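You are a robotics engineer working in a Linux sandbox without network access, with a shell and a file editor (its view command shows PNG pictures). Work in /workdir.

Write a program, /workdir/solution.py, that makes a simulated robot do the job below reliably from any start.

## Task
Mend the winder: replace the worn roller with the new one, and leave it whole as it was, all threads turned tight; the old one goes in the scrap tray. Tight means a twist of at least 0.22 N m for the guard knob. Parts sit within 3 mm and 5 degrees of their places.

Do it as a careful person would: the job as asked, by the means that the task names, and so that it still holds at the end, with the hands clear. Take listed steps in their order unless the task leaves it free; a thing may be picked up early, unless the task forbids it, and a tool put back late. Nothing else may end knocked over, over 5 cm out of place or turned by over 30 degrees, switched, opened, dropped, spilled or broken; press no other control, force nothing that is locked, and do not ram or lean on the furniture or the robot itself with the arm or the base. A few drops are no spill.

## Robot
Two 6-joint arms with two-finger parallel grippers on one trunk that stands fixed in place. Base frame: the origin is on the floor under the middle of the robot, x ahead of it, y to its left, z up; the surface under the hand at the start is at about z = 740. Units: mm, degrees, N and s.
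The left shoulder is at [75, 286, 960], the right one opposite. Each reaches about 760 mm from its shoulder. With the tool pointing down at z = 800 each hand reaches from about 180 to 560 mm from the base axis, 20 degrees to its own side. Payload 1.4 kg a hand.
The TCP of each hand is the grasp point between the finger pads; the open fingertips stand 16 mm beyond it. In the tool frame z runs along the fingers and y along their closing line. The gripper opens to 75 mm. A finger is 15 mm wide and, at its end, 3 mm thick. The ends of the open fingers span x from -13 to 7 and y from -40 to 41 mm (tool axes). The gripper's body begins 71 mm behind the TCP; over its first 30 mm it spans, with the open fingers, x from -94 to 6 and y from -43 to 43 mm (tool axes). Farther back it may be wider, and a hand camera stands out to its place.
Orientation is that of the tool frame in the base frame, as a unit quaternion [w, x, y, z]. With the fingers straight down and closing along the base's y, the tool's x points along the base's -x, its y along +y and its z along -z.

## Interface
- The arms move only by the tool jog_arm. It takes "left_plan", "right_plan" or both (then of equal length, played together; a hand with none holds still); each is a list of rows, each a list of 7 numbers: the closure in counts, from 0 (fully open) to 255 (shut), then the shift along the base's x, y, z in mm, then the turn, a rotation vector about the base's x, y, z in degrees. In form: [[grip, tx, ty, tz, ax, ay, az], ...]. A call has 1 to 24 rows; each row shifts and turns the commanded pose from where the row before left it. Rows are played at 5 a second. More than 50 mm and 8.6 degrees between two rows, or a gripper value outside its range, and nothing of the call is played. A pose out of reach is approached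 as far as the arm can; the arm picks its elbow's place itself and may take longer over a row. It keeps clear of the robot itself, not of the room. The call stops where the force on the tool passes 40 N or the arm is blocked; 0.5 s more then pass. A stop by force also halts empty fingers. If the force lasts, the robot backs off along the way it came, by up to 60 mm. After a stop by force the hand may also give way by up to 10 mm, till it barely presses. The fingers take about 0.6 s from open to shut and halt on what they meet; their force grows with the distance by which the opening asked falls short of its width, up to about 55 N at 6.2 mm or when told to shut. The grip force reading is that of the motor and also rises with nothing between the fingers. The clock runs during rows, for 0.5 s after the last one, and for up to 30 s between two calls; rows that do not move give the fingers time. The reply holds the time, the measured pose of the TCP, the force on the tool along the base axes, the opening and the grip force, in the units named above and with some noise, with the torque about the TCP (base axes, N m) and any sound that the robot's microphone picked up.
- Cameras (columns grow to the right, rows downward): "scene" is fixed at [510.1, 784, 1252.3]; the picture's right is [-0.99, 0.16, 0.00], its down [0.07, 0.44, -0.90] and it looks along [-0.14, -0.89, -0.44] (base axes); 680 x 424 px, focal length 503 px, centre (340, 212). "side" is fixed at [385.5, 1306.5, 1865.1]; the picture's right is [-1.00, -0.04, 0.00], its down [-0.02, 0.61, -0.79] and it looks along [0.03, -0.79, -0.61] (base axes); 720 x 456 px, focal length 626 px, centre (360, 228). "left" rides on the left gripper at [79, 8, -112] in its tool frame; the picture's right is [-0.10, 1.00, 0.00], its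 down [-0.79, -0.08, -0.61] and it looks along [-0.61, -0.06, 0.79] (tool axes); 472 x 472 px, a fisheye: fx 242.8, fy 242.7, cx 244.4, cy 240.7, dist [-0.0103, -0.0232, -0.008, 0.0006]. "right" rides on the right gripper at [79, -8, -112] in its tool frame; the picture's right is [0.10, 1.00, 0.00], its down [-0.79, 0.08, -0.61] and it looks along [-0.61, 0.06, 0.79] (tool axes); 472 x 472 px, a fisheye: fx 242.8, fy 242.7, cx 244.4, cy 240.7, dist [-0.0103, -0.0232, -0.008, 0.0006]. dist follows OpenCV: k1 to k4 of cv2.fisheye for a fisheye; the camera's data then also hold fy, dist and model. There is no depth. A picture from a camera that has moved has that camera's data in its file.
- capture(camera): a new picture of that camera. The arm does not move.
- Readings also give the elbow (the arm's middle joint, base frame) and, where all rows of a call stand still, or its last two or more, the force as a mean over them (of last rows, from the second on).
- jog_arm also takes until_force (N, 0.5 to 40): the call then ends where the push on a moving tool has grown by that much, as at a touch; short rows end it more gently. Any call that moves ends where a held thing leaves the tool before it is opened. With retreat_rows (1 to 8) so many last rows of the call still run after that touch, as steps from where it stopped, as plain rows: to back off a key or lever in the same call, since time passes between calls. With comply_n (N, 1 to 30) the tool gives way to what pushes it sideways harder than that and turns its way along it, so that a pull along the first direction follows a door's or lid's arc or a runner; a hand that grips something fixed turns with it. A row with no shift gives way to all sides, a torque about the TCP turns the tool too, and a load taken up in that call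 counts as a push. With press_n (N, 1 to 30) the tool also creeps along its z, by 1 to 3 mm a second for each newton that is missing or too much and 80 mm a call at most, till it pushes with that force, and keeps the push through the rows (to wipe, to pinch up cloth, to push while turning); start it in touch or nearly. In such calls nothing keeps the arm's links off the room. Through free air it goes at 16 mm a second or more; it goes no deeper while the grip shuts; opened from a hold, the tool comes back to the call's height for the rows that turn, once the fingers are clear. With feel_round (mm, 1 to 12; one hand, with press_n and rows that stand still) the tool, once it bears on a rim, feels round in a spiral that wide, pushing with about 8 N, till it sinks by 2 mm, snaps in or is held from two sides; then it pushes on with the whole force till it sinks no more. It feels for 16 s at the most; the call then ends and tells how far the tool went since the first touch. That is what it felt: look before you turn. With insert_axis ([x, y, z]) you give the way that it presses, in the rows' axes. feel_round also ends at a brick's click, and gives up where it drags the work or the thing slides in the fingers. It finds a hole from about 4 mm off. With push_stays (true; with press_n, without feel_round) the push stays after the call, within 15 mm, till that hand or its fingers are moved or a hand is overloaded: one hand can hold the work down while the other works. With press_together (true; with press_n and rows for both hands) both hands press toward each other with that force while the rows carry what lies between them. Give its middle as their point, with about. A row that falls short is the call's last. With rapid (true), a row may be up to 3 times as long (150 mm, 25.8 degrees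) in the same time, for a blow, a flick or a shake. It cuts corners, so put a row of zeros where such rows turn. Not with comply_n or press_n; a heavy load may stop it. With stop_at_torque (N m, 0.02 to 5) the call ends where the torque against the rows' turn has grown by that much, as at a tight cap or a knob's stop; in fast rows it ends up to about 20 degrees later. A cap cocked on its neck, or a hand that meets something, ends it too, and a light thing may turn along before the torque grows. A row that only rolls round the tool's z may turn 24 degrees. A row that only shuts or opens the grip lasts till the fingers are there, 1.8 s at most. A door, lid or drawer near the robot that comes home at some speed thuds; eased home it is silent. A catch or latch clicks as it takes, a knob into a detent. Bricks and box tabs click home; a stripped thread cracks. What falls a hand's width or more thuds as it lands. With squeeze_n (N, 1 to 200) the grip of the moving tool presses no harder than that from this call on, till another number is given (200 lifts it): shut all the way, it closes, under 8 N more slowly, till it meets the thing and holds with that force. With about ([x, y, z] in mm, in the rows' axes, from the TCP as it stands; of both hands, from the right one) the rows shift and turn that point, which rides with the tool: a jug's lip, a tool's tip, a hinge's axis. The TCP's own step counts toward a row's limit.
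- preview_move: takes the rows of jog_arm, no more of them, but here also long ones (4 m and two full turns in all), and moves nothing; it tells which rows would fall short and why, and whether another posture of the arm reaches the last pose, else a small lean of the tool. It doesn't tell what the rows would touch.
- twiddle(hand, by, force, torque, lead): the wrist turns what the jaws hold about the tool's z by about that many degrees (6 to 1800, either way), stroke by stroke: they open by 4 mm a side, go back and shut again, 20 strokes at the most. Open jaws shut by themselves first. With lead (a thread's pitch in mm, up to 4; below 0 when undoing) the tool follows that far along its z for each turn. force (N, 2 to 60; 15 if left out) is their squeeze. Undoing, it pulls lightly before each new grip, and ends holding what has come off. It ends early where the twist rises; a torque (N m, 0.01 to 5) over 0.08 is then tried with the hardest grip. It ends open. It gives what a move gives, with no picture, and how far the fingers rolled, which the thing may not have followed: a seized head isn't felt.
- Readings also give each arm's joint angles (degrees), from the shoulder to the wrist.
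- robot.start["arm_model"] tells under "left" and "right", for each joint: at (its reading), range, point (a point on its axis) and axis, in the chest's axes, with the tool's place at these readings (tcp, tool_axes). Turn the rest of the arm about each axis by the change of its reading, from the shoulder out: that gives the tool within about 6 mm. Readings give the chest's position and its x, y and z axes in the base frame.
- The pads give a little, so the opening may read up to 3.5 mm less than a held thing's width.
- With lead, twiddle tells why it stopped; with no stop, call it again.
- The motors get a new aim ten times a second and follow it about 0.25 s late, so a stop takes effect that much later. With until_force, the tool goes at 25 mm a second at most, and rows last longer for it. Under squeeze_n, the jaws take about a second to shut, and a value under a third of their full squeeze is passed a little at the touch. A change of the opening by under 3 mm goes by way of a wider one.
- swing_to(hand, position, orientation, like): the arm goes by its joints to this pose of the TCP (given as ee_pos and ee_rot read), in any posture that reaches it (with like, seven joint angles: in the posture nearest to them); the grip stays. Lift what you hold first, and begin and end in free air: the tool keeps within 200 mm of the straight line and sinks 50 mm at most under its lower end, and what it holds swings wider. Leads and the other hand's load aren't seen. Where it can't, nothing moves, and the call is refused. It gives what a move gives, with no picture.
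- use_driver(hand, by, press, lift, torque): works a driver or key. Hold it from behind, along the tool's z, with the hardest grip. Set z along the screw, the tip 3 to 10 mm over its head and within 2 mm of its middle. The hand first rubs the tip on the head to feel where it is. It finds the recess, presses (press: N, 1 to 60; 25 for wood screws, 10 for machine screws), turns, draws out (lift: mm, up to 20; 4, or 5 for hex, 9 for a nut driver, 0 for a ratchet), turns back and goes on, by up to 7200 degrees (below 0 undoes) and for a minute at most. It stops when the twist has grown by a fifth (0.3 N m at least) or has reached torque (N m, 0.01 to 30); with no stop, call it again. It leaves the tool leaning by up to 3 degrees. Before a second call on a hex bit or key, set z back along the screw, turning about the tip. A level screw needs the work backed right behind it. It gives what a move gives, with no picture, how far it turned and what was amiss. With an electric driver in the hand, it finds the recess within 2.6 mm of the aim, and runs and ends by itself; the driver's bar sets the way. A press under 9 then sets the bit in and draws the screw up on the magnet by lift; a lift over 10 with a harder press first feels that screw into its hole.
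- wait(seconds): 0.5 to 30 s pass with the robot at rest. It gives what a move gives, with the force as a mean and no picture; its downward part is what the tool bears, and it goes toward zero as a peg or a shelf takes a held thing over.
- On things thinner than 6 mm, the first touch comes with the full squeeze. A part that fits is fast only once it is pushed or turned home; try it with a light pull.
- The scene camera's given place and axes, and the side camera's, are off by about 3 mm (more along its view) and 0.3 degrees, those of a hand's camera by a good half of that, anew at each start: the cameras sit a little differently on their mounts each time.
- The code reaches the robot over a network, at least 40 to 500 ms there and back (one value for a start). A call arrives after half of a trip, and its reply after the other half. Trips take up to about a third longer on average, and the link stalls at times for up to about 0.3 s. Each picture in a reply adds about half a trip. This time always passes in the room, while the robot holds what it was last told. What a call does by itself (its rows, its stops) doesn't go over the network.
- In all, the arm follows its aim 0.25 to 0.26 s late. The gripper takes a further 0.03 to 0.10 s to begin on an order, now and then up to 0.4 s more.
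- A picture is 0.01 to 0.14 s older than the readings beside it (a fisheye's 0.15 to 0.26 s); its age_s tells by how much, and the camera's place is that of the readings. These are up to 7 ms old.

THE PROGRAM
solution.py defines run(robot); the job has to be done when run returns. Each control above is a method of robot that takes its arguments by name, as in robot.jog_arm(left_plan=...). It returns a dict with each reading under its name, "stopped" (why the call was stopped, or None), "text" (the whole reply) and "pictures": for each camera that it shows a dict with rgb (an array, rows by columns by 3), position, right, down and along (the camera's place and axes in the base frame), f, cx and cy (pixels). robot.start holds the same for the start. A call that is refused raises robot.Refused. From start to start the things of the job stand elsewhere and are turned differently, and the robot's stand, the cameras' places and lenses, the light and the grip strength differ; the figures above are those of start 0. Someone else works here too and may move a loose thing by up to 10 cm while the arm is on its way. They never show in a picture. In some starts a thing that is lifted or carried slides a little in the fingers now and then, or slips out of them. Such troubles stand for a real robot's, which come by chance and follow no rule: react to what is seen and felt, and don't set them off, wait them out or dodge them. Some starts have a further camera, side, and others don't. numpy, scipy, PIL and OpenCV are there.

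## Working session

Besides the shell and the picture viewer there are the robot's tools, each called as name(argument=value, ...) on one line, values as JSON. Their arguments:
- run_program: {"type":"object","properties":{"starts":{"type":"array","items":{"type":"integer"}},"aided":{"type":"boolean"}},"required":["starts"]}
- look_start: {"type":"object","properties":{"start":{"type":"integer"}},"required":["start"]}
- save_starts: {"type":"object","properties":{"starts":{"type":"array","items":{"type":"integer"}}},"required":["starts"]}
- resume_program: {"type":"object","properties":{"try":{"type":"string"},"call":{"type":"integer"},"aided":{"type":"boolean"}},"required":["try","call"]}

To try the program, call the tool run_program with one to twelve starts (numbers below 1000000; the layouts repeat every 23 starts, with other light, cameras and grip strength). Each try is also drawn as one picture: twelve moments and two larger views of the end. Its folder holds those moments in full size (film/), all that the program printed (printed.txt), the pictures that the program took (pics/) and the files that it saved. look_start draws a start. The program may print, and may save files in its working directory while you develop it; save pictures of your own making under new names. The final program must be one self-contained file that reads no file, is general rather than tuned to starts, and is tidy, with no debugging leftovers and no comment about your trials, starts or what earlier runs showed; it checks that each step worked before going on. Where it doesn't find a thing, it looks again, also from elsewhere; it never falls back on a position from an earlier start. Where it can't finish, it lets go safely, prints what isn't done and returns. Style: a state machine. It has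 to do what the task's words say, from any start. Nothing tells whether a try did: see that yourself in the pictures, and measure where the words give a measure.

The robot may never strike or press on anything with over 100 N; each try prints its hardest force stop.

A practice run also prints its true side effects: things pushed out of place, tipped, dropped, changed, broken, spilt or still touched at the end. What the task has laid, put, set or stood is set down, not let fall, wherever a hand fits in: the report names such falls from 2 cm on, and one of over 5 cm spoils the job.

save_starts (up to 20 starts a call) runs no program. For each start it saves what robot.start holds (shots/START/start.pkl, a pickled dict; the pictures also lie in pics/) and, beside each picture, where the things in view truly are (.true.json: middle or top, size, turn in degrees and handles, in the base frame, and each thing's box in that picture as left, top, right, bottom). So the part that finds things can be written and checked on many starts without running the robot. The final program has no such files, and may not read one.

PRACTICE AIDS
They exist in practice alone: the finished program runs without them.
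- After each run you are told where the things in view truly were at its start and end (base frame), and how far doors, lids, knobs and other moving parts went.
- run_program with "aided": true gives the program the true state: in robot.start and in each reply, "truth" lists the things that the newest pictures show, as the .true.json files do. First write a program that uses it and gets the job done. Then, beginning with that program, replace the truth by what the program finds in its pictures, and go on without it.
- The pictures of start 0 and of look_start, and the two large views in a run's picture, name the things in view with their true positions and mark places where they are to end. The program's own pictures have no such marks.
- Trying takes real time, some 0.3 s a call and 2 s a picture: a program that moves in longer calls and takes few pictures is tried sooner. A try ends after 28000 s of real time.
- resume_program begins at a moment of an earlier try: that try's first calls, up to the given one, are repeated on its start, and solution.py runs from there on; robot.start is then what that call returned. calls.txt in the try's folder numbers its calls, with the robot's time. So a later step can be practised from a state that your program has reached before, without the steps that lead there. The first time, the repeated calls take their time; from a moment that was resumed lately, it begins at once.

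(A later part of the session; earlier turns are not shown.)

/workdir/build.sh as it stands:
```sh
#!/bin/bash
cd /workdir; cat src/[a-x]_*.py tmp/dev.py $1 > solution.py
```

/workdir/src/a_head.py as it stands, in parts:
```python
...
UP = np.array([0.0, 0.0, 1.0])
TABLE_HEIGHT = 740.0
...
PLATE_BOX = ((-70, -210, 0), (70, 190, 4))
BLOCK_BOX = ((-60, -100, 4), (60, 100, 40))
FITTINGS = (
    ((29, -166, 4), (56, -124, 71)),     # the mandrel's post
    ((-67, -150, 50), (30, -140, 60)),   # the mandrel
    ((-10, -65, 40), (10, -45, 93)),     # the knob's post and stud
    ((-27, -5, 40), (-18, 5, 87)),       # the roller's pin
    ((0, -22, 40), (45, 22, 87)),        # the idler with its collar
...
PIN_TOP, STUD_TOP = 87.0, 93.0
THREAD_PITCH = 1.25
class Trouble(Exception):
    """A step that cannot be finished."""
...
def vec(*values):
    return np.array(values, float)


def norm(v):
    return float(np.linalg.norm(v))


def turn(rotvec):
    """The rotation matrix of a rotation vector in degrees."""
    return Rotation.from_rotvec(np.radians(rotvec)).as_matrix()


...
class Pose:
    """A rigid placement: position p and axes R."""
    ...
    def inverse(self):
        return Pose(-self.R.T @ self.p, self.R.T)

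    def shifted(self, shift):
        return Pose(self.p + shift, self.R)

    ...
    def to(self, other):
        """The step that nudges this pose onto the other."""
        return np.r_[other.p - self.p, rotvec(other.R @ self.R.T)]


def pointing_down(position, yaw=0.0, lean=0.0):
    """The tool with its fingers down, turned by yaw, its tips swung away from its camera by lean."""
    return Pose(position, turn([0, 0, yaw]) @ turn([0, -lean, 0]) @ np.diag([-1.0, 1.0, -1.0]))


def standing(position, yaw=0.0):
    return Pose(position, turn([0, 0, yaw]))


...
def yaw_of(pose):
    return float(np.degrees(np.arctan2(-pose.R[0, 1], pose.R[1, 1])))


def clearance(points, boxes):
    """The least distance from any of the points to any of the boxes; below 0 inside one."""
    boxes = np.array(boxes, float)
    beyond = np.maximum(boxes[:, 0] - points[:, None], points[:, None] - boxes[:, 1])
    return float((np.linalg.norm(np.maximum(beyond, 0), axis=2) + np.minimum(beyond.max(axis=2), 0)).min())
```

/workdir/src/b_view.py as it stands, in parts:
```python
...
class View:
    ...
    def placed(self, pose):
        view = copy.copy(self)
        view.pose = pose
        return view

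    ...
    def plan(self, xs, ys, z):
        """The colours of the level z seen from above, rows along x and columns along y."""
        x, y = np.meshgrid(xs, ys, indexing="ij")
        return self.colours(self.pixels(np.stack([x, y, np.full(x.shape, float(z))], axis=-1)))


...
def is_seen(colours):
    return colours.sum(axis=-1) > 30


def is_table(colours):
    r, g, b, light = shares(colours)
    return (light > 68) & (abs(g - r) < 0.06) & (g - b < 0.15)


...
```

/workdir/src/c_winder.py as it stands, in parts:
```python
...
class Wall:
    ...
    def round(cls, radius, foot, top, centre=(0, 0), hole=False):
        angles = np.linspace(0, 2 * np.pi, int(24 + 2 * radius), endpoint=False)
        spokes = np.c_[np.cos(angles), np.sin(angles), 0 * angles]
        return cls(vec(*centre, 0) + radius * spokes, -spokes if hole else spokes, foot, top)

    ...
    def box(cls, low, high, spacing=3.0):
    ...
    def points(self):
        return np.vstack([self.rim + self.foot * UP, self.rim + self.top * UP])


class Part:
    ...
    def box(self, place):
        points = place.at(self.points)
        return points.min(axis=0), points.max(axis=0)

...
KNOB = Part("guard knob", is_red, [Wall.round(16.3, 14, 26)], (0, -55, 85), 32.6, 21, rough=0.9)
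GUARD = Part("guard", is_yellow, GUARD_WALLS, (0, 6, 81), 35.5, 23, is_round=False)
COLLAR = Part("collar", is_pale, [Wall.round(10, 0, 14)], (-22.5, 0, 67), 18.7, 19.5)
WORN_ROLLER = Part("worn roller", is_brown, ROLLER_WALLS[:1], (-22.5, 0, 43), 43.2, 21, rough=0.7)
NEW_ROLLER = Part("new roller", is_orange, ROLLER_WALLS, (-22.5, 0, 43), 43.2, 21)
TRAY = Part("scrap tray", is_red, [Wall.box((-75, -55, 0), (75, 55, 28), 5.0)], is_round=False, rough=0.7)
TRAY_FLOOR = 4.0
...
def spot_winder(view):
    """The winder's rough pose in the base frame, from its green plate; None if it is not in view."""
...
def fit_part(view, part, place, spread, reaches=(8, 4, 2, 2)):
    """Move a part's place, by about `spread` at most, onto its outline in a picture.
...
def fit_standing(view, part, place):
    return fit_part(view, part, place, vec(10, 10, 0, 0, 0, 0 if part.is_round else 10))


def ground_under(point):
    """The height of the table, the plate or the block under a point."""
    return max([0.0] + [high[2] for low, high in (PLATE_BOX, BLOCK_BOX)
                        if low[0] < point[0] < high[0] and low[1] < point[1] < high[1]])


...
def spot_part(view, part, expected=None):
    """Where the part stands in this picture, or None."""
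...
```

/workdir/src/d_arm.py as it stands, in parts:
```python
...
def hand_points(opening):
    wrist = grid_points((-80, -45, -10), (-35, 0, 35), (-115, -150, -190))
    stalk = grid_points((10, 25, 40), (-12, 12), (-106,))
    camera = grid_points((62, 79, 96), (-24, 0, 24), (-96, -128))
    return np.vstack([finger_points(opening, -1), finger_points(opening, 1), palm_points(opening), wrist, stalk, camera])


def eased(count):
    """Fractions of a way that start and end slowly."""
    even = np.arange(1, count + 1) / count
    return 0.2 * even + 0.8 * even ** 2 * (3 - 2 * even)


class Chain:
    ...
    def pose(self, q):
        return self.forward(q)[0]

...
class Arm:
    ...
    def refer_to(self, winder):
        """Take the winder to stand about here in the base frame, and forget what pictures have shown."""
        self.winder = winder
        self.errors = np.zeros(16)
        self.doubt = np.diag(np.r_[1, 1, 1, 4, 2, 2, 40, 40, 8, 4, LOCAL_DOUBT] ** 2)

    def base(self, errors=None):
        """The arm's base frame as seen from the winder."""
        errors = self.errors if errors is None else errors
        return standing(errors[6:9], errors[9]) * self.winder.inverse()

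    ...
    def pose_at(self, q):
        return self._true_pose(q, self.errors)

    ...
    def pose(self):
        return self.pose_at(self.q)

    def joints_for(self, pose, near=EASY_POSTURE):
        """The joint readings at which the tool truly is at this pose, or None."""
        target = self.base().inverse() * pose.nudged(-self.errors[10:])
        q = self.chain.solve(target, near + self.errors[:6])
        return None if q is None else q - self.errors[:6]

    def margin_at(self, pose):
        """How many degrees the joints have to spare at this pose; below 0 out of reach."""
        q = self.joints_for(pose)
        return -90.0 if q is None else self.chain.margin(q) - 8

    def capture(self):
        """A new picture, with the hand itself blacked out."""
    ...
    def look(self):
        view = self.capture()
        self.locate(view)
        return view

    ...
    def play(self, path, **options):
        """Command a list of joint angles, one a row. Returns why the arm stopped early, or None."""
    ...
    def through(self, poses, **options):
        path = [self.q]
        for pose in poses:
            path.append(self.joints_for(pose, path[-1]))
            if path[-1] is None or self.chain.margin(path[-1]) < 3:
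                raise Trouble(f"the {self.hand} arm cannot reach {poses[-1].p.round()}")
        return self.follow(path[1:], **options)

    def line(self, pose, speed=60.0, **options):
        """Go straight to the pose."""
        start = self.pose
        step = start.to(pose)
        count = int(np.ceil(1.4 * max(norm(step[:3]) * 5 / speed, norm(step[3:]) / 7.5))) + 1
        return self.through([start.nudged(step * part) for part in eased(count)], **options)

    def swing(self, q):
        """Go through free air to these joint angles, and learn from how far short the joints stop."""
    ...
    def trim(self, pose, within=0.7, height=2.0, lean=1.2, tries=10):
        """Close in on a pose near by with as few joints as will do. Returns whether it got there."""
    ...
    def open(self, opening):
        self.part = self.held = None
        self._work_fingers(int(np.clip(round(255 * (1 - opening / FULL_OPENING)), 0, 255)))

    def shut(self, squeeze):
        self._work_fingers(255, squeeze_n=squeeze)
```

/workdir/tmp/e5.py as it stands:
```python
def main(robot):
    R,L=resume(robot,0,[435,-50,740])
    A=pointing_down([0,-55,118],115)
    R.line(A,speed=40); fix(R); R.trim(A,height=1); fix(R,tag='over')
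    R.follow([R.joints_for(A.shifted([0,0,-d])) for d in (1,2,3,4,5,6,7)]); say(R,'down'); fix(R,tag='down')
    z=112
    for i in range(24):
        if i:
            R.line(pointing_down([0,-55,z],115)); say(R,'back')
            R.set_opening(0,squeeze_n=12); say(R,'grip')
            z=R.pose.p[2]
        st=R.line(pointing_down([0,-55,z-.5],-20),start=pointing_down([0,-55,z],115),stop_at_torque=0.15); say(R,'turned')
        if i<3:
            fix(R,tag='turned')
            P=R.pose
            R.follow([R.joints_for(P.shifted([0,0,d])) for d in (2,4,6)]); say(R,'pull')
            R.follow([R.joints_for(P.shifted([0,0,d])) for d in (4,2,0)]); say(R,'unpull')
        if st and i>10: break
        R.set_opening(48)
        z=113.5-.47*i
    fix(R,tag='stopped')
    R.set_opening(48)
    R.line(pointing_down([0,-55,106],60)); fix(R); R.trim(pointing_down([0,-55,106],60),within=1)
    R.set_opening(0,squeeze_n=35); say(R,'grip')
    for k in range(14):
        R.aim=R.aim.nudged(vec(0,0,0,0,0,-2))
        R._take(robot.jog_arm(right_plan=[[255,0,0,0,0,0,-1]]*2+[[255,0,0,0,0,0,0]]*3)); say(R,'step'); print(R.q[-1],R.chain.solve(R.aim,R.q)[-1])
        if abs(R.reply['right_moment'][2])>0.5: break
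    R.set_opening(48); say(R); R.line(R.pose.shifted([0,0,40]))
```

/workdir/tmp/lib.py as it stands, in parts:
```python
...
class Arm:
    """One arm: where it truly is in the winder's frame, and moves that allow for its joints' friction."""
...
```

View /workdir/tmp/a.png

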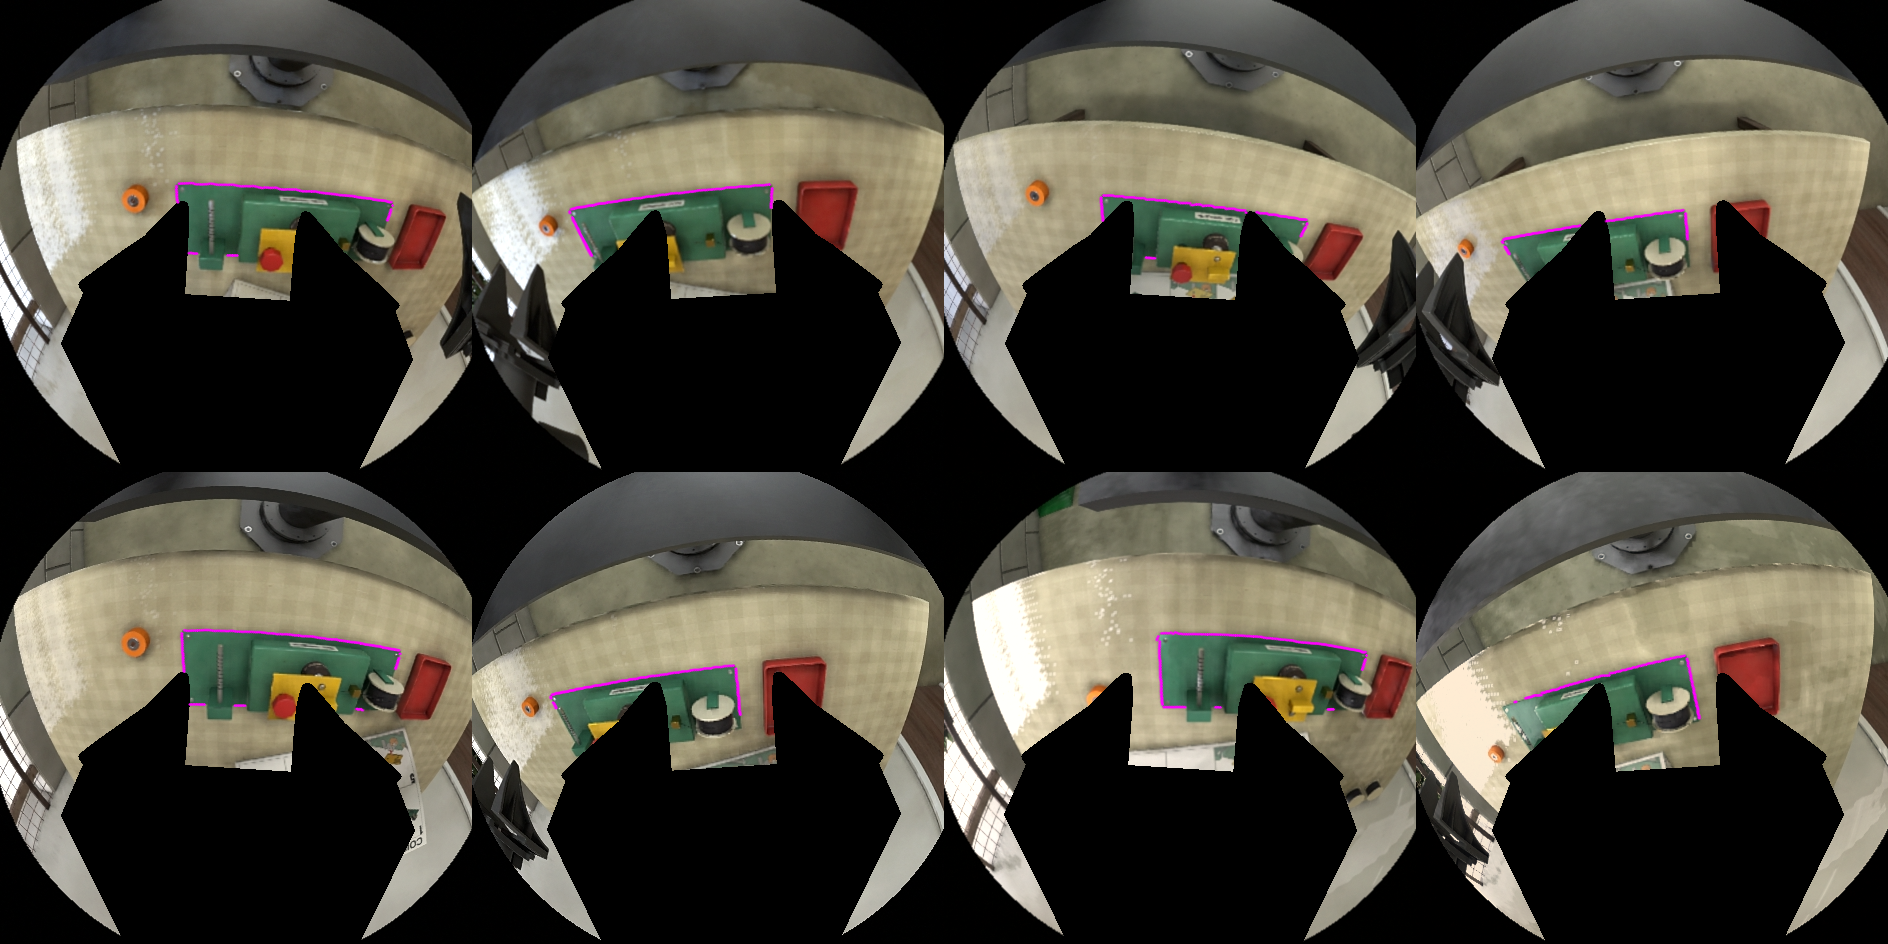

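```bash
cd /workdir && cat > src/e_bench.py <<'E'
# ---------------------------------------------------------------- handling parts

HOVER = 45.0
SQUEEZE = 30.0
LEANS = range(0, 41, 5)
TABLE_BOX = ((-1000, -1000, -50), (1000, 1000, 0))
STRIP_X = -130.0                                   # the middle of the free table before the winder
LOOKOUTS = ((-110, -60, 0), (-90, -300, 0), (40, -90, 80), (30, -340, 50), (-90, 110, 20))   # x, y, yaw
LOOKOUT_HEIGHT = 175.0
SLIDE = vec(3, 0.5, 3, 0.3, 5, 0.3)                # how a part can shift between the pads, in the tool's axes


def within_reach(arm, pose):
    """The pose with the fingers swung outwards as far as the arm needs to get there."""
    outwards = pose.p - arm.base().at(arm.chain.points[0])
    axis = np.cross(outwards, UP) / norm(outwards[:2])
    for angle in range(0, 50, 4):
        leaning = Pose(pose.p, turn(axis * angle) @ pose.R)
        if arm.margin_at(leaning) >= 0:
            return leaning
    raise Trouble(f"the {arm.hand} arm cannot reach {pose.p.round()}")


def opening_for(part):
    return part.width + 17


class Bench:
    """Both arms and where the loose parts are: finding, picking up, carrying and setting down."""

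    def __init__(self, robot):
        self.right, self.left = Arm(robot, "right"), Arm(robot, "left")
        self.places = {part: part.seat for part in (KNOB, GUARD, COLLAR, WORN_ROLLER)}

    def is_seated(self, part):
        return part in self.places and self.places[part] is part.seat

    def obstacles(self, *left_out):
        loose = [part.box(place) for part, place in self.places.items() if part not in left_out]
        return [TABLE_BOX, PLATE_BOX, BLOCK_BOX, *FITTINGS, *loose]

    # -- getting about

    def travel(self, arm, goal):
        """Go to the goal, as low as is clear of everything on the way."""
        start, boxes = arm.pose, self.obstacles()
        shape = hand_points(arm.gap)
        if arm.part:
            shape = np.vstack([shape, arm.held.at(arm.part.points)])
        for height in np.arange(min(start.p[2], goal.p[2]), 300, 15):
            ends = [pose.shifted(UP * max(0, height - pose.p[2])) for pose in (start, goal)]
            first = arm.q if height <= start.p[2] else arm.joints_for(within_reach(arm, ends[0]))
            second = arm.joints_for(within_reach(arm, ends[1]))
            way = first + np.outer(np.linspace(0, 1, 16), second - first)
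            if all(clearance(arm.pose_at(q).at(shape), boxes) > 12 for q in way):
                break
        if height > start.p[2]:
            arm.swing(first)
        arm.swing(second)
        if height > goal.p[2]:
            arm.swing(arm.joints_for(within_reach(arm, goal)))

    def go_to_lookout(self, arm, lookout):
        x, y, yaw = lookout
        side = 1 if arm is self.right else -1
        self.travel(arm, pointing_down([x, side * y, LOOKOUT_HEIGHT], side * yaw, 10))

    # -- looking

    def see(self, part, view):
        """Note where the part is, if this picture shows it."""
        place = spot_part(view, part, self.places.get(part))
        if place is not None:
            self.places[part] = place
        return place is not None

    def find(self, arm, part):
        if self.see(part, arm.look()):
            return
        for lookout in LOOKOUTS:
            try:
                self.go_to_lookout(arm, lookout)
            except Trouble:
                continue
            if self.see(part, arm.look()):
                return
        self.places.pop(part, None)
        raise Trouble(f"the {part.name} is nowhere to be seen")

    def check_hold(self, arm):
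        """Make sure that the part is still held, and see whether it has slid. Returns the picture."""
        part = arm.part
        if abs(arm.gap - part.width) > 4:
            arm.part = None
            raise Trouble(f"the {part.name} has slipped out of the fingers")
        view = arm.look()
        held, share = fit_part(view.placed(arm.mount), part, arm.held, SLIDE)
        slid = arm.held.to(held)
        print("   hold", part.name, round(share, 2), slid)
        if share > 0.5 and (norm(slid[:3]) > 2.5 or norm(slid[3:]) > 4):
            arm.held = held
        return view

    # -- choosing

    def best_grasp(self, arm, part, place, leans, any_yaw=True):
        """The part's place, turned to the side from which it is best gripped, and the tool's lean."""
        side = 1 if arm is self.right else -1
        yaws = side * np.arange(-75, 121, 15) if any_yaw else [yaw_of(place)]
        shape = hand_points(opening_for(part))
        boxes = [box for box in self.obstacles(part, TRAY) if box[1][2] > place.p[2] + 5]
        best = (np.inf, None, None)
        for cost, yaw, lean in sorted((0.15 * abs(lean) + 0.03 * abs(yaw), yaw, lean) for yaw in yaws for lean in leans):
            if cost > best[0]:
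                break
            grasp = part.grasp(standing(place.p, yaw), lean)
            hand = grasp.at(shape)
            room = np.inf if place is part.seat else clearance(hand, boxes)
            margin = min(arm.margin_at(grasp), arm.margin_at(grasp.shifted(HOVER * UP))) if room > 0 else -1
            behind = (hand[:, 0] - 0.45 * hand[:, 2]).max()   # how far the hand stands out towards the leaflet
            cost += max(0, 6 - margin) + max(0, 15 - room) + 0.3 * max(0, behind - 85)
            if margin >= 0 and cost < best[0]:
                best = (cost, standing(place.p, yaw), lean)
        if best[1] is None:
            raise Trouble(f"the {arm.hand} hand cannot get at {place.p.round()} for the {part.name}")
        return best[1:]

    def free_spot(self, view, part, wish):
        """A bare place for the part on the table before the winder, near y = wish."""
        others = [other.box(place) for other, place in self.places.items() if other is not part]
        best = (np.inf, None)
        for y in np.arange(-380, 200, 10):
            place = Pose([STRIP_X, y, 0])
            low, high = part.box(place)
            colours = view.plan(np.arange(low[0] - 8, high[0] + 8, 3), np.arange(low[1] - 15, high[1] + 15, 3), 0)
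            cluttered = np.mean(is_seen(colours) & ~is_table(colours))
            room = clearance(place.at(part.points) * (1, 1, 0), others)
            cost = abs(y - wish) + 3 * max(0, 65 - room) + 1000 * cluttered
            if room > 25 and cost < best[0]:
                best = (cost, place)
        if best[1] is None:
            raise Trouble(f"there is no room for the {part.name}")
        return best[1]

    # -- picking up and setting down

    def hover_over(self, arm, part, leans):
        """Bring the open hand over the part, wherever that is by then. Returns how to grip it."""
        seated = self.is_seated(part)
        arm.open(opening_for(part))
        if part not in self.places:
            self.find(arm, part)
        for _ in range(4):
            place, lean = self.best_grasp(arm, part, self.places[part], leans, part.is_round and not seated)
            self.travel(arm, part.grasp(place, lean).shifted(HOVER * UP))
            if seated:
                arm.look()
            else:
                self.find(arm, part)
            if norm(arm.pose.p - HOVER * UP - part.grasp(self.places[part], lean).p) < 15:
                return yaw_of(place), lean
        raise Trouble(f"the {part.name} does not stay where it was seen")

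    def pick_up(self, arm, part, leans=LEANS):
        yaw, lean = self.hover_over(arm, part, leans)
        seated = self.is_seated(part)

        def place():
            return standing(self.places[part].p, yaw) if part.is_round else self.places[part]

        arm.line(part.grasp(place(), lean))
        view = arm.look()
        if not seated and not self.see(part, view):
            raise Trouble(f"the {part.name} is not between the fingers")
        arm.trim(part.grasp(place(), lean), within=1.5, lean=1.5, tries=5)
        arm.shut(SQUEEZE)
        stood = place()
        del self.places[part]
        if abs(arm.gap - part.width) > 3:
            raise Trouble(f"the fingers have missed the {part.name}")
        measured, share = fit_standing(arm.look(), part, stood)
        print("   grasp", part.name, round(share, 2), stood.to(measured), "lean", lean, "yaw", yaw, "gap", arm.gap)
        arm.part, arm.held = part, arm.pose.inverse() * (measured if share > 0.5 else stood)
        clear = STUD_TOP + 15 - stood.p[2] if seated else 30
        arm.line(arm.pose.shifted(clear * UP), speed=40)
        self.check_hold(arm)

    def tool_for(self, arm, place):
        """The tool's pose that has the held part at this place."""
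        return place * arm.held.inverse()

    def set_down(self, arm, place):
        part = arm.part
        lean = np.degrees(np.arctan2(-arm.held.R[0, 2], -arm.held.R[2, 2]))
        place, _ = self.best_grasp(arm, part, place, [-lean], part.is_round)
        self.travel(arm, self.tool_for(arm, place).shifted(35 * UP))
        self.check_hold(arm)
        arm.line(self.tool_for(arm, place).shifted(7 * UP))
        self.lower(arm, place)
        self.release(arm)

    def lower(self, arm, place):
        """Ease the held part down to the level of this place."""
        for _ in range(3):
            above = (arm.pose * arm.held).p[2] - place.p[2]
            if above < 1:
                return
            arm.line(arm.pose.shifted(-(above + 0.5) * UP), speed=15)
        if (arm.pose * arm.held).p[2] - place.p[2] > 4:
            raise Trouble(f"the {arm.part.name} does not go all the way down")

    def release(self, arm):
        part, place = arm.part, arm.pose * arm.held
        level = TRAY_FLOOR if TRAY in self.places and clearance(place.p[None] + 10 * UP, [TRAY.box(self.places[TRAY])]) < 0 else ground_under(place.p)
        self.places[part] = standing([*place.p[:2], level], yaw_of(place))
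        arm.open(opening_for(part))
        arm.line(within_reach(arm, arm.pose.shifted(HOVER * UP)))

    def lay_aside(self, arm, wish):
        """Set the held part down on the table before the winder."""
        self.set_down(arm, self.free_spot(self.check_hold(arm), arm.part, wish))

    def leans_for_seat(self, part):
        """The leans with which the right hand can bring a part down onto its pins."""
        places = (part.seat, Pose([*part.seat.p[:2], STUD_TOP + 20]))
        margins = {lean: min(self.right.margin_at(part.grasp(place, lean)) for place in places) for lean in LEANS}
        return [lean for lean in LEANS if margins[lean] >= min(3, max(margins.values()))]

    def thread_on(self, part, entry):
        """Lower the held part over its pins, whose tops are at the height `entry`, and leave it seated."""
        arm = self.right

        def at(height, offset=(0, 0)):
            return self.tool_for(arm, Pose([*(part.seat.p[:2] + offset), height]))

        def height():
            return (arm.pose * arm.held).p[2]

        self.travel(arm, at(entry + 18))
        for offset in ((0, 0), (0, 0), (1.5, 0), (-1.5, 0), (0, 1.5), (0, -1.5), (3, 0), (-3, 0)):
            self.check_hold(arm)
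            arm.line(at(entry + 4, offset), speed=30)
            arm.look()
            ok = arm.trim(at(entry + 3, offset), height=1.5)
            print("   over", ok, (arm.pose * arm.held).p)
            arm.line(at(max(entry - 12, part.seat.p[2]), offset), speed=15)
            print("   in", (arm.pose * arm.held).p, arm.reply["right_ft_force"])
            if height() < max(entry - 7, part.seat.p[2] + 3):
                arm.line(at(part.seat.p[2]), speed=25)
                print("   down", (arm.pose * arm.held).p, arm.reply["right_ft_force"])
                self.lower(arm, part.seat)
                self.release(arm)
                self.places[part] = part.seat
                return
            arm.line(at(entry + 10), speed=30)
        raise Trouble(f"the {part.name} does not go over its pin")


E
cat > src/f_job.py <<'E'
# ---------------------------------------------------------------- the knob

KNOB_TRAVEL = STUD_TOP - KNOB.seat.p[2]
PULL = 6.0


class Strokes:
    """Turning the knob on its stud, as far with each grip as the right arm can."""

    def __init__(self, arm):
        self.arm = arm
        yaws, best = np.arange(-90, 151, 15), (0, None)
        for self.lean in range(0, 26, 5):
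            reached = [arm.margin_at(self.grip_at(yaw, KNOB_TRAVEL + 20)) > 0 for yaw in yaws]
            for i in range(len(yaws)):
                for j in range(i + 2, min(i + 13, len(yaws))):
                    worth = yaws[j] - yaws[i] + 100 - 2 * self.lean - 0.05 * abs(yaws[i] + yaws[j] - 60)
                    if all(reached[i:j + 1]) and worth > best[0]:
                        best = (worth, (yaws[i], yaws[j], self.lean))
        if best[1] is None:
            raise Trouble("the knob is out of reach")
        self.low, self.high, self.lean = best[1]
        print("   strokes", best[1])

    def grip_at(self, yaw, rise=KNOB_TRAVEL - 2):
        return KNOB.grasp(standing(KNOB.seat.p + rise * UP, yaw), self.lean)

    def take(self, yaw, squeeze, rise=KNOB_TRAVEL - 2, look=False):
        """Open, turn the hand to this yaw and grip the knob."""
        arm = self.arm
        arm.open(KNOB.width + 22)
        start = yaw_of(arm.pose)
        count = int(abs(yaw - start) / 13) + 2
        arm.through([self.grip_at(start + (yaw - start) * part, rise) for part in eased(count)], rapid=True)
        if look:
            arm.look()
        print("   back", arm.pose.to(self.grip_at(yaw, rise)))
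        arm.trim(self.grip_at(yaw, rise), within=2, height=3, lean=2, tries=3)
        arm.shut(squeeze)
        if abs(arm.gap - KNOB.width) > 3:
            raise Trouble("the fingers have missed the knob")

    def poses(self, angles, rises):
        """The tool's poses as the gripped knob is turned and raised by these amounts."""
        axis, here = KNOB.seat, self.arm.pose
        return [axis * standing(rise * UP, angle) * axis.inverse() * here for angle, rise in zip(angles, rises)]

    def turn_to(self, yaw, rise, **options):
        angle = yaw - yaw_of(self.arm.pose)
        parts = eased(int(abs(angle) / 11) + 2)
        return self.arm.through(self.poses(angle * parts, rise * parts), rapid=True, **options)

    def comes_off(self):
        """Pull lightly, and tell whether the knob follows."""
        before = self.arm.pose.p[2]
        self.arm.through(self.poses((0, 0, 0), PULL * vec(1, 2, 3) / 3))
        print("   pull", round(self.arm.pose.p[2] - before, 1), self.arm.reply["right_ft_force"])
        return self.arm.pose.p[2] - before > 0.55 * PULL

    def unscrew(self):
        """Ends with the knob in the hand."""
        arm = self.arm
        for count in range(int(3 * 360 * KNOB_TRAVEL / THREAD_PITCH / (self.high - self.low))):
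            self.take(self.low, 45 if count % 8 == 0 else SQUEEZE, look=count % 4 == 0)
            held = arm.pose.inverse() * standing(KNOB.seat.p + KNOB_TRAVEL * UP, yaw_of(arm.pose))
            self.turn_to(self.high, 0.5)
            if self.comes_off():
                arm.part, arm.held = KNOB, held
                return
        raise Trouble("the knob does not come off its stud")

    def start_thread(self):
        """With the knob in the hand over the stud: turn it on till it holds."""
        arm = self.arm
        for offset in ((0, 0), (0, 0), (1.5, 0), (-1.5, 0), (0, 1.5), (0, -1.5)):
            on_stud = standing([*(KNOB.seat.p[:2] + offset), STUD_TOP], 0.5 * (self.low + self.high)) * arm.held.inverse()
            arm.line(on_stud.shifted(4 * UP), speed=30)
            arm.look()
            ok = arm.trim(on_stud.shifted(3 * UP), height=1.5)
            print("   over", ok, (arm.pose * arm.held).p)
            arm.line(on_stud.shifted(-2.5 * UP), speed=15)
            print("   on", (arm.pose * arm.held).p)
            self.turn_to(self.low, -2)
            print("   turned", (arm.pose * arm.held).p)
            if not self.comes_off():
                return
            arm.line(arm.pose.shifted(5 * UP))
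        raise Trouble("the knob's thread does not catch")

    def tighten(self):
        arm = self.arm
        for count in range(int(3 * 360 * KNOB_TRAVEL / THREAD_PITCH / (self.high - self.low))):
            self.take(self.high, 20, look=count % 4 == 3)
            stopped = self.turn_to(self.low, -0.5, stop_at_torque=0.2)
            print("   in", count, round(yaw_of(arm.pose)), arm.twist, stopped)
            if stopped and self.pull_tight():
                return
        raise Trouble("the knob does not get tight")

    def pull_tight(self):
        """Turn on slowly with the hardest grip. Returns whether the knob resists as a tight one does."""
        arm = self.arm
        self.take(0.5 * (self.low + self.high) + 20, 55, rise=1)
        for _ in range(12):
            arm.through(self.poses(-vec(1, 2, 3), (0, 0, 0)), relax=False)
            print("   twist", round(yaw_of(arm.pose), 1), arm.reply["right_moment"], arm.reply["right_ft_force"])
            if arm.twist > 0.45:
                return True
        return False


# ---------------------------------------------------------------- the job

class Job(Bench):
    """The states of the job. Each can be begun afresh after a mishap, and returns the next one's name."""

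    def calibrate(self, arm):
        side = -1 if arm is self.right else 1
        for lookout in (None, (280, 100), (330, 220), (250, 0), (250, 330)):
            arm.refer_to(Pose(TABLE_HEIGHT * UP))
            if lookout:
                arm.swing(arm.joints_for(pointing_down([lookout[0], side * lookout[1], 240], lean=12)))
            view = arm.capture()
            winder = spot_winder(view)
            if winder is not None:
                arm.refer_to(winder)
                if arm.locate(view) >= 100:
                    return
        raise Trouble(f"the {arm.hand} hand's camera does not find the winder")

    def survey(self):
        self.calibrate(self.left)
        self.go_to_lookout(self.left, LOOKOUTS[1])
        self.find(self.left, TRAY)
        self.calibrate(self.right)
        self.find(self.right, NEW_ROLLER)
        return "take_off_knob"

    def take_off_knob(self):
        arm = self.right
        if self.is_seated(KNOB):
            arm.open(KNOB.width + 22)
            self.travel(arm, pointing_down(KNOB.seat.p + (-15, 0, 70), lean=10))
            arm.look()
            strokes = Strokes(arm)
            arm.line(strokes.grip_at(max(0, strokes.low), 25))
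            arm.look()
            arm.line(strokes.grip_at(max(0, strokes.low)), speed=40)
            strokes.unscrew()
            del self.places[KNOB]
            arm.line(arm.pose.shifted(12 * UP), speed=30)
            self.travel(arm, within_reach(arm, self.tool_for(arm, Pose([-80, -110, 110]))))
        else:
            self.pick_up(arm, KNOB)
        self.lay_aside(arm, -200)
        return "take_off_guard"

    def take_off_guard(self):
        self.pick_up(self.right, GUARD, self.leans_for_seat(GUARD))
        self.lay_aside(self.right, -50)
        return "take_off_collar"

    def take_off_collar(self):
        self.pick_up(self.right, COLLAR, self.leans_for_seat(COLLAR))
        self.set_down(self.right, Pose([-36, 64, BLOCK_BOX[1][2]]))
        return "take_off_worn_roller"

    def take_off_worn_roller(self):
        self.pick_up(self.right, WORN_ROLLER, self.leans_for_seat(WORN_ROLLER))
        self.lay_aside(self.right, self.right.base().at([0, 20, 0])[1] + 0 if False else -self.right.winder.p[1] + 10)
        return "scrap_worn_roller"

    def scrap_worn_roller(self):
        arm = self.left
        self.go_to_lookout(self.right, LOOKOUTS[1])
        self.pick_up(arm, WORN_ROLLER)
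        self.go_to_lookout(arm, LOOKOUTS[1])
        self.find(arm, TRAY)
        self.set_down(arm, Pose(self.places[TRAY].p + TRAY_FLOOR * UP))
        self.go_to_lookout(arm, LOOKOUTS[1])
        arm.look()
        return "fit_new_roller"

    def fit_new_roller(self):
        self.pick_up(self.right, NEW_ROLLER, self.leans_for_seat(NEW_ROLLER))
        self.thread_on(NEW_ROLLER, PIN_TOP)
        return "fit_collar"

    def fit_collar(self):
        self.pick_up(self.right, COLLAR, self.leans_for_seat(COLLAR))
        self.thread_on(COLLAR, PIN_TOP)
        return "fit_guard"

    def fit_guard(self):
        self.pick_up(self.right, GUARD, self.leans_for_seat(GUARD))
        self.thread_on(GUARD, STUD_TOP)
        return "fit_knob"

    def fit_knob(self):
        arm = self.right
        arm.look()
        strokes = Strokes(arm)
        self.pick_up(arm, KNOB, [strokes.lean])
        self.travel(arm, self.tool_for(arm, standing(KNOB.seat.p + (KNOB_TRAVEL + 18) * UP, 0.5 * (strokes.low + strokes.high))))
        self.check_hold(arm)
        strokes.start_thread()
        self.places[KNOB] = KNOB.seat
        return "tighten_knob"

    def tighten_knob(self):
        Strokes(self.right).tighten()
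        return "withdraw"

    def withdraw(self):
        arm = self.right
        arm.open(KNOB.width + 22)
        arm.line(within_reach(arm, arm.pose.shifted(HOVER * UP)))
        self.go_to_lookout(arm, LOOKOUTS[0])
        arm.look()
        return "done"

    def let_go(self):
        """After a mishap: set down what a hand holds, and lift the empty hands clear."""
        for arm in (self.right, self.left):
            if arm.part and abs(arm.gap - arm.part.width) < 4:
                arm.line(within_reach(arm, arm.pose.shifted(max(0, 130 - arm.pose.p[2]) * UP)), speed=40)
                self.lay_aside(arm, arm.pose.p[1])
            else:
                arm.open(max(arm.gap + 12, 45))
                arm.line(within_reach(arm, arm.pose.shifted(max(0, 140 - arm.pose.p[2]) * UP)))


def run(robot):
    job, state, mishaps = Job(robot), "survey", 0
    while state != "done":
        try:
            state, mishaps = getattr(job, state)(), 0
        except (Trouble, robot.Refused) as trouble:
            mishaps += 1
            print(f"{state}: {trouble}")
            job.let_go()
            if mishaps > 3:
                print("Not done.")
                return
E
sed -i 's/self.right.base().at(\[0, 20, 0\])\[1\] + 0 if False else //' src/f_job.py
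cat > tmp/dev.py <<'E'


# ======== DEV
import pickle, sys, types, traceback
np.set_printoptions(precision=2,suppress=True,linewidth=160)
LOG=[]; MOVES=[]
PARTS={p.name:p for p in (KNOB,GUARD,COLLAR,WORN_ROLLER,NEW_ROLLER,TRAY)}
class Proxy:
    def __init__(s,robot,n=0): s.r=robot; s.n=n; s.start=robot.start; s.Refused=robot.Refused; s.t=robot.start.get('t',0); s.truth=None; s.state=''
    def __getattr__(s,name):
        f=getattr(s.r,name)
        def call(**k):
            r=f(**k); s.n+=1; s.t=r.get('t',s.t)
            if name=='capture': s.truth=r.get('truth')
            if r.get('stopped'): print('   STOP',s.n,r['stopped'])
            extra=[l for l in r['text'].split('\n') if not l.startswith(('left_','right_','chest','t:')) and any(w in l for w in ('sound','heard','click','thud','crack'))]
            if extra: print('   SOUND',s.n,extra)
            return r
        return call
_capture,_locate,_learn=Arm.capture,Arm.locate,Arm._learn
def locate(arm,v):
    p0=arm.pose; n=_locate(arm,v); t=arm.pose; R=arm.robot
    LOG.append(dict(tag=f'{R.state} {sys._getframe(2).f_code.co_name}',n=n,call=R.n,t=R.t,hand=arm.hand,rgb=v.rgb.astype(np.uint8),p=v.pose.p,R=v.pose.R,focal=v.focal,centre=v.centre,dist=v.dist,q=arm.q,gap=arm.gap,tp=t.p,tR=t.R,d=p0.to(t),truth=R.truth,part=arm.part and arm.part.name,held=arm.held and (arm.held.p,arm.held.R)))
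    print(f'  pic {len(LOG)-1} call {R.n} {arm.hand[0]} n {n} d {norm(p0.to(t)[:3]):.1f} at',t.p.round(1),round(yaw_of(t)))
    return n
def learn(arm,wanted,ways):
    MOVES.append((arm.hand,sys._getframe(1).f_code.co_name,wanted,arm.q,ways,arm.lag.copy(),arm.sag.copy())); _learn(arm,wanted,ways)
Arm.locate,Arm._learn=locate,learn
class Pk(pickle.Pickler):
    def persistent_id(s,o):
        if isinstance(o,Part): return ('part',o.name)
        if isinstance(o,Proxy): return ('robot',)
        if isinstance(o,type) and o.__name__ in ('Pose','Arm','Chain','Job','Strokes'): return ('cls',o.__name__)
        for p in PARTS.values():
            if p.seat is not None and o is p.seat: return ('seat',p.name)
    def reducer_override(s,o):
        if type(o).__name__ in ('Pose','Arm','Chain','Job','Strokes'): return type(o).__new__,(type(o),),o.__dict__
        return NotImplemented
def load(f,robot):
    class U(pickle.Unpickler):
        def persistent_load(s,k): return robot if k[0]=='robot' else globals()[k[1]] if k[0]=='cls' else PARTS[k[1]] if k[0]=='part' else PARTS[k[1]].seat
    return U(open(f,'rb')).load()
def hook(name):
    f=getattr(Job,name)
    def g(job):
        R=job.right.robot; R.state=name
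        print(f'STATE {name} call {R.n} t {R.t}', 'lag',job.right.lag,'sag',job.right.sag)
        Pk(open(f'state_{R.n}.pkl','wb')).dump((name,job))
        if name==STOP: raise SystemExit
        return f(job)
    setattr(Job,name,g)
for _n in list(Job.__dict__):
    if _n.startswith(('survey','take_off','scrap','fit_','tighten','withdraw','inspect')): hook(_n)
RESUME=STOP=MAIN=None
_run=run
def run(robot):
    R=Proxy(robot,RESUME[1] if RESUME else 0)
    try:
        if RESUME:
            name,job=load(f'/workdir/runs/{RESUME[0]}/state_{RESUME[1]}.pkl',R)
            globals()['Job']=lambda r: job
            job.survey=lambda: name
        if MAIN: MAIN(R)
        else: _run(R)
    except BaseException:
        print(traceback.format_exc()[-1200:])
    print('END call',R.n,'t',R.t)
    pickle.dump(LOG,open('log.pkl','wb')); pickle.dump(MOVES,open('moves.pkl','wb'))
    print('\n'*1500)
E
cat > tmp/e6.py <<'E'
def MAIN(robot):
    job=Job(robot); job.survey(); arm=job.right
    arm.open(54)
    job.travel(arm, pointing_down(KNOB.seat.p + (-15, 0, 70), lean=10)); arm.look()
    S=Strokes(arm)
    arm.line(S.grip_at(0, 25)); arm.look(); arm.line(S.grip_at(0), speed=40)
    def steps(d,n,tag):
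        out=[];y0=yaw_of(arm.pose); P=S.poses(d*np.arange(1,n+1),np.zeros(n)); q=arm.q
        for p in P:
            q=arm.joints_for(p,q); arm.play([q,q])
            out.append(f"{yaw_of(arm.pose)-y0:.1f}:{arm.twist:.2f}/{q[-1]-arm.q[-1]:.1f}")
        print(tag,*out,'gap',arm.gap,arm.reply['right_grip_force'],arm.reply['right_ft_force']); arm.look()
    S.take(0,55,1,True); steps(2.5,14,'undo')
    S.take(70,55,1,True); steps(-3,22,'tighten55')
    S.take(40,20,6,True); steps(-4,6,'tighten20')
    S.take(40,55,1,True); steps(-4,10,'tighten55')
    S.take(0,55,1,True); steps(2.5,14,'undo')
    for k in range(3):
        S.take(S.low,30); S.turn_to(S.high,.5); print('turned',arm.pose.p); S.comes_off()
    S.tighten(); job.withdraw()
E
./build.sh tmp/e6.py; python3 -c "import solution"
```

```text
(no output)
```

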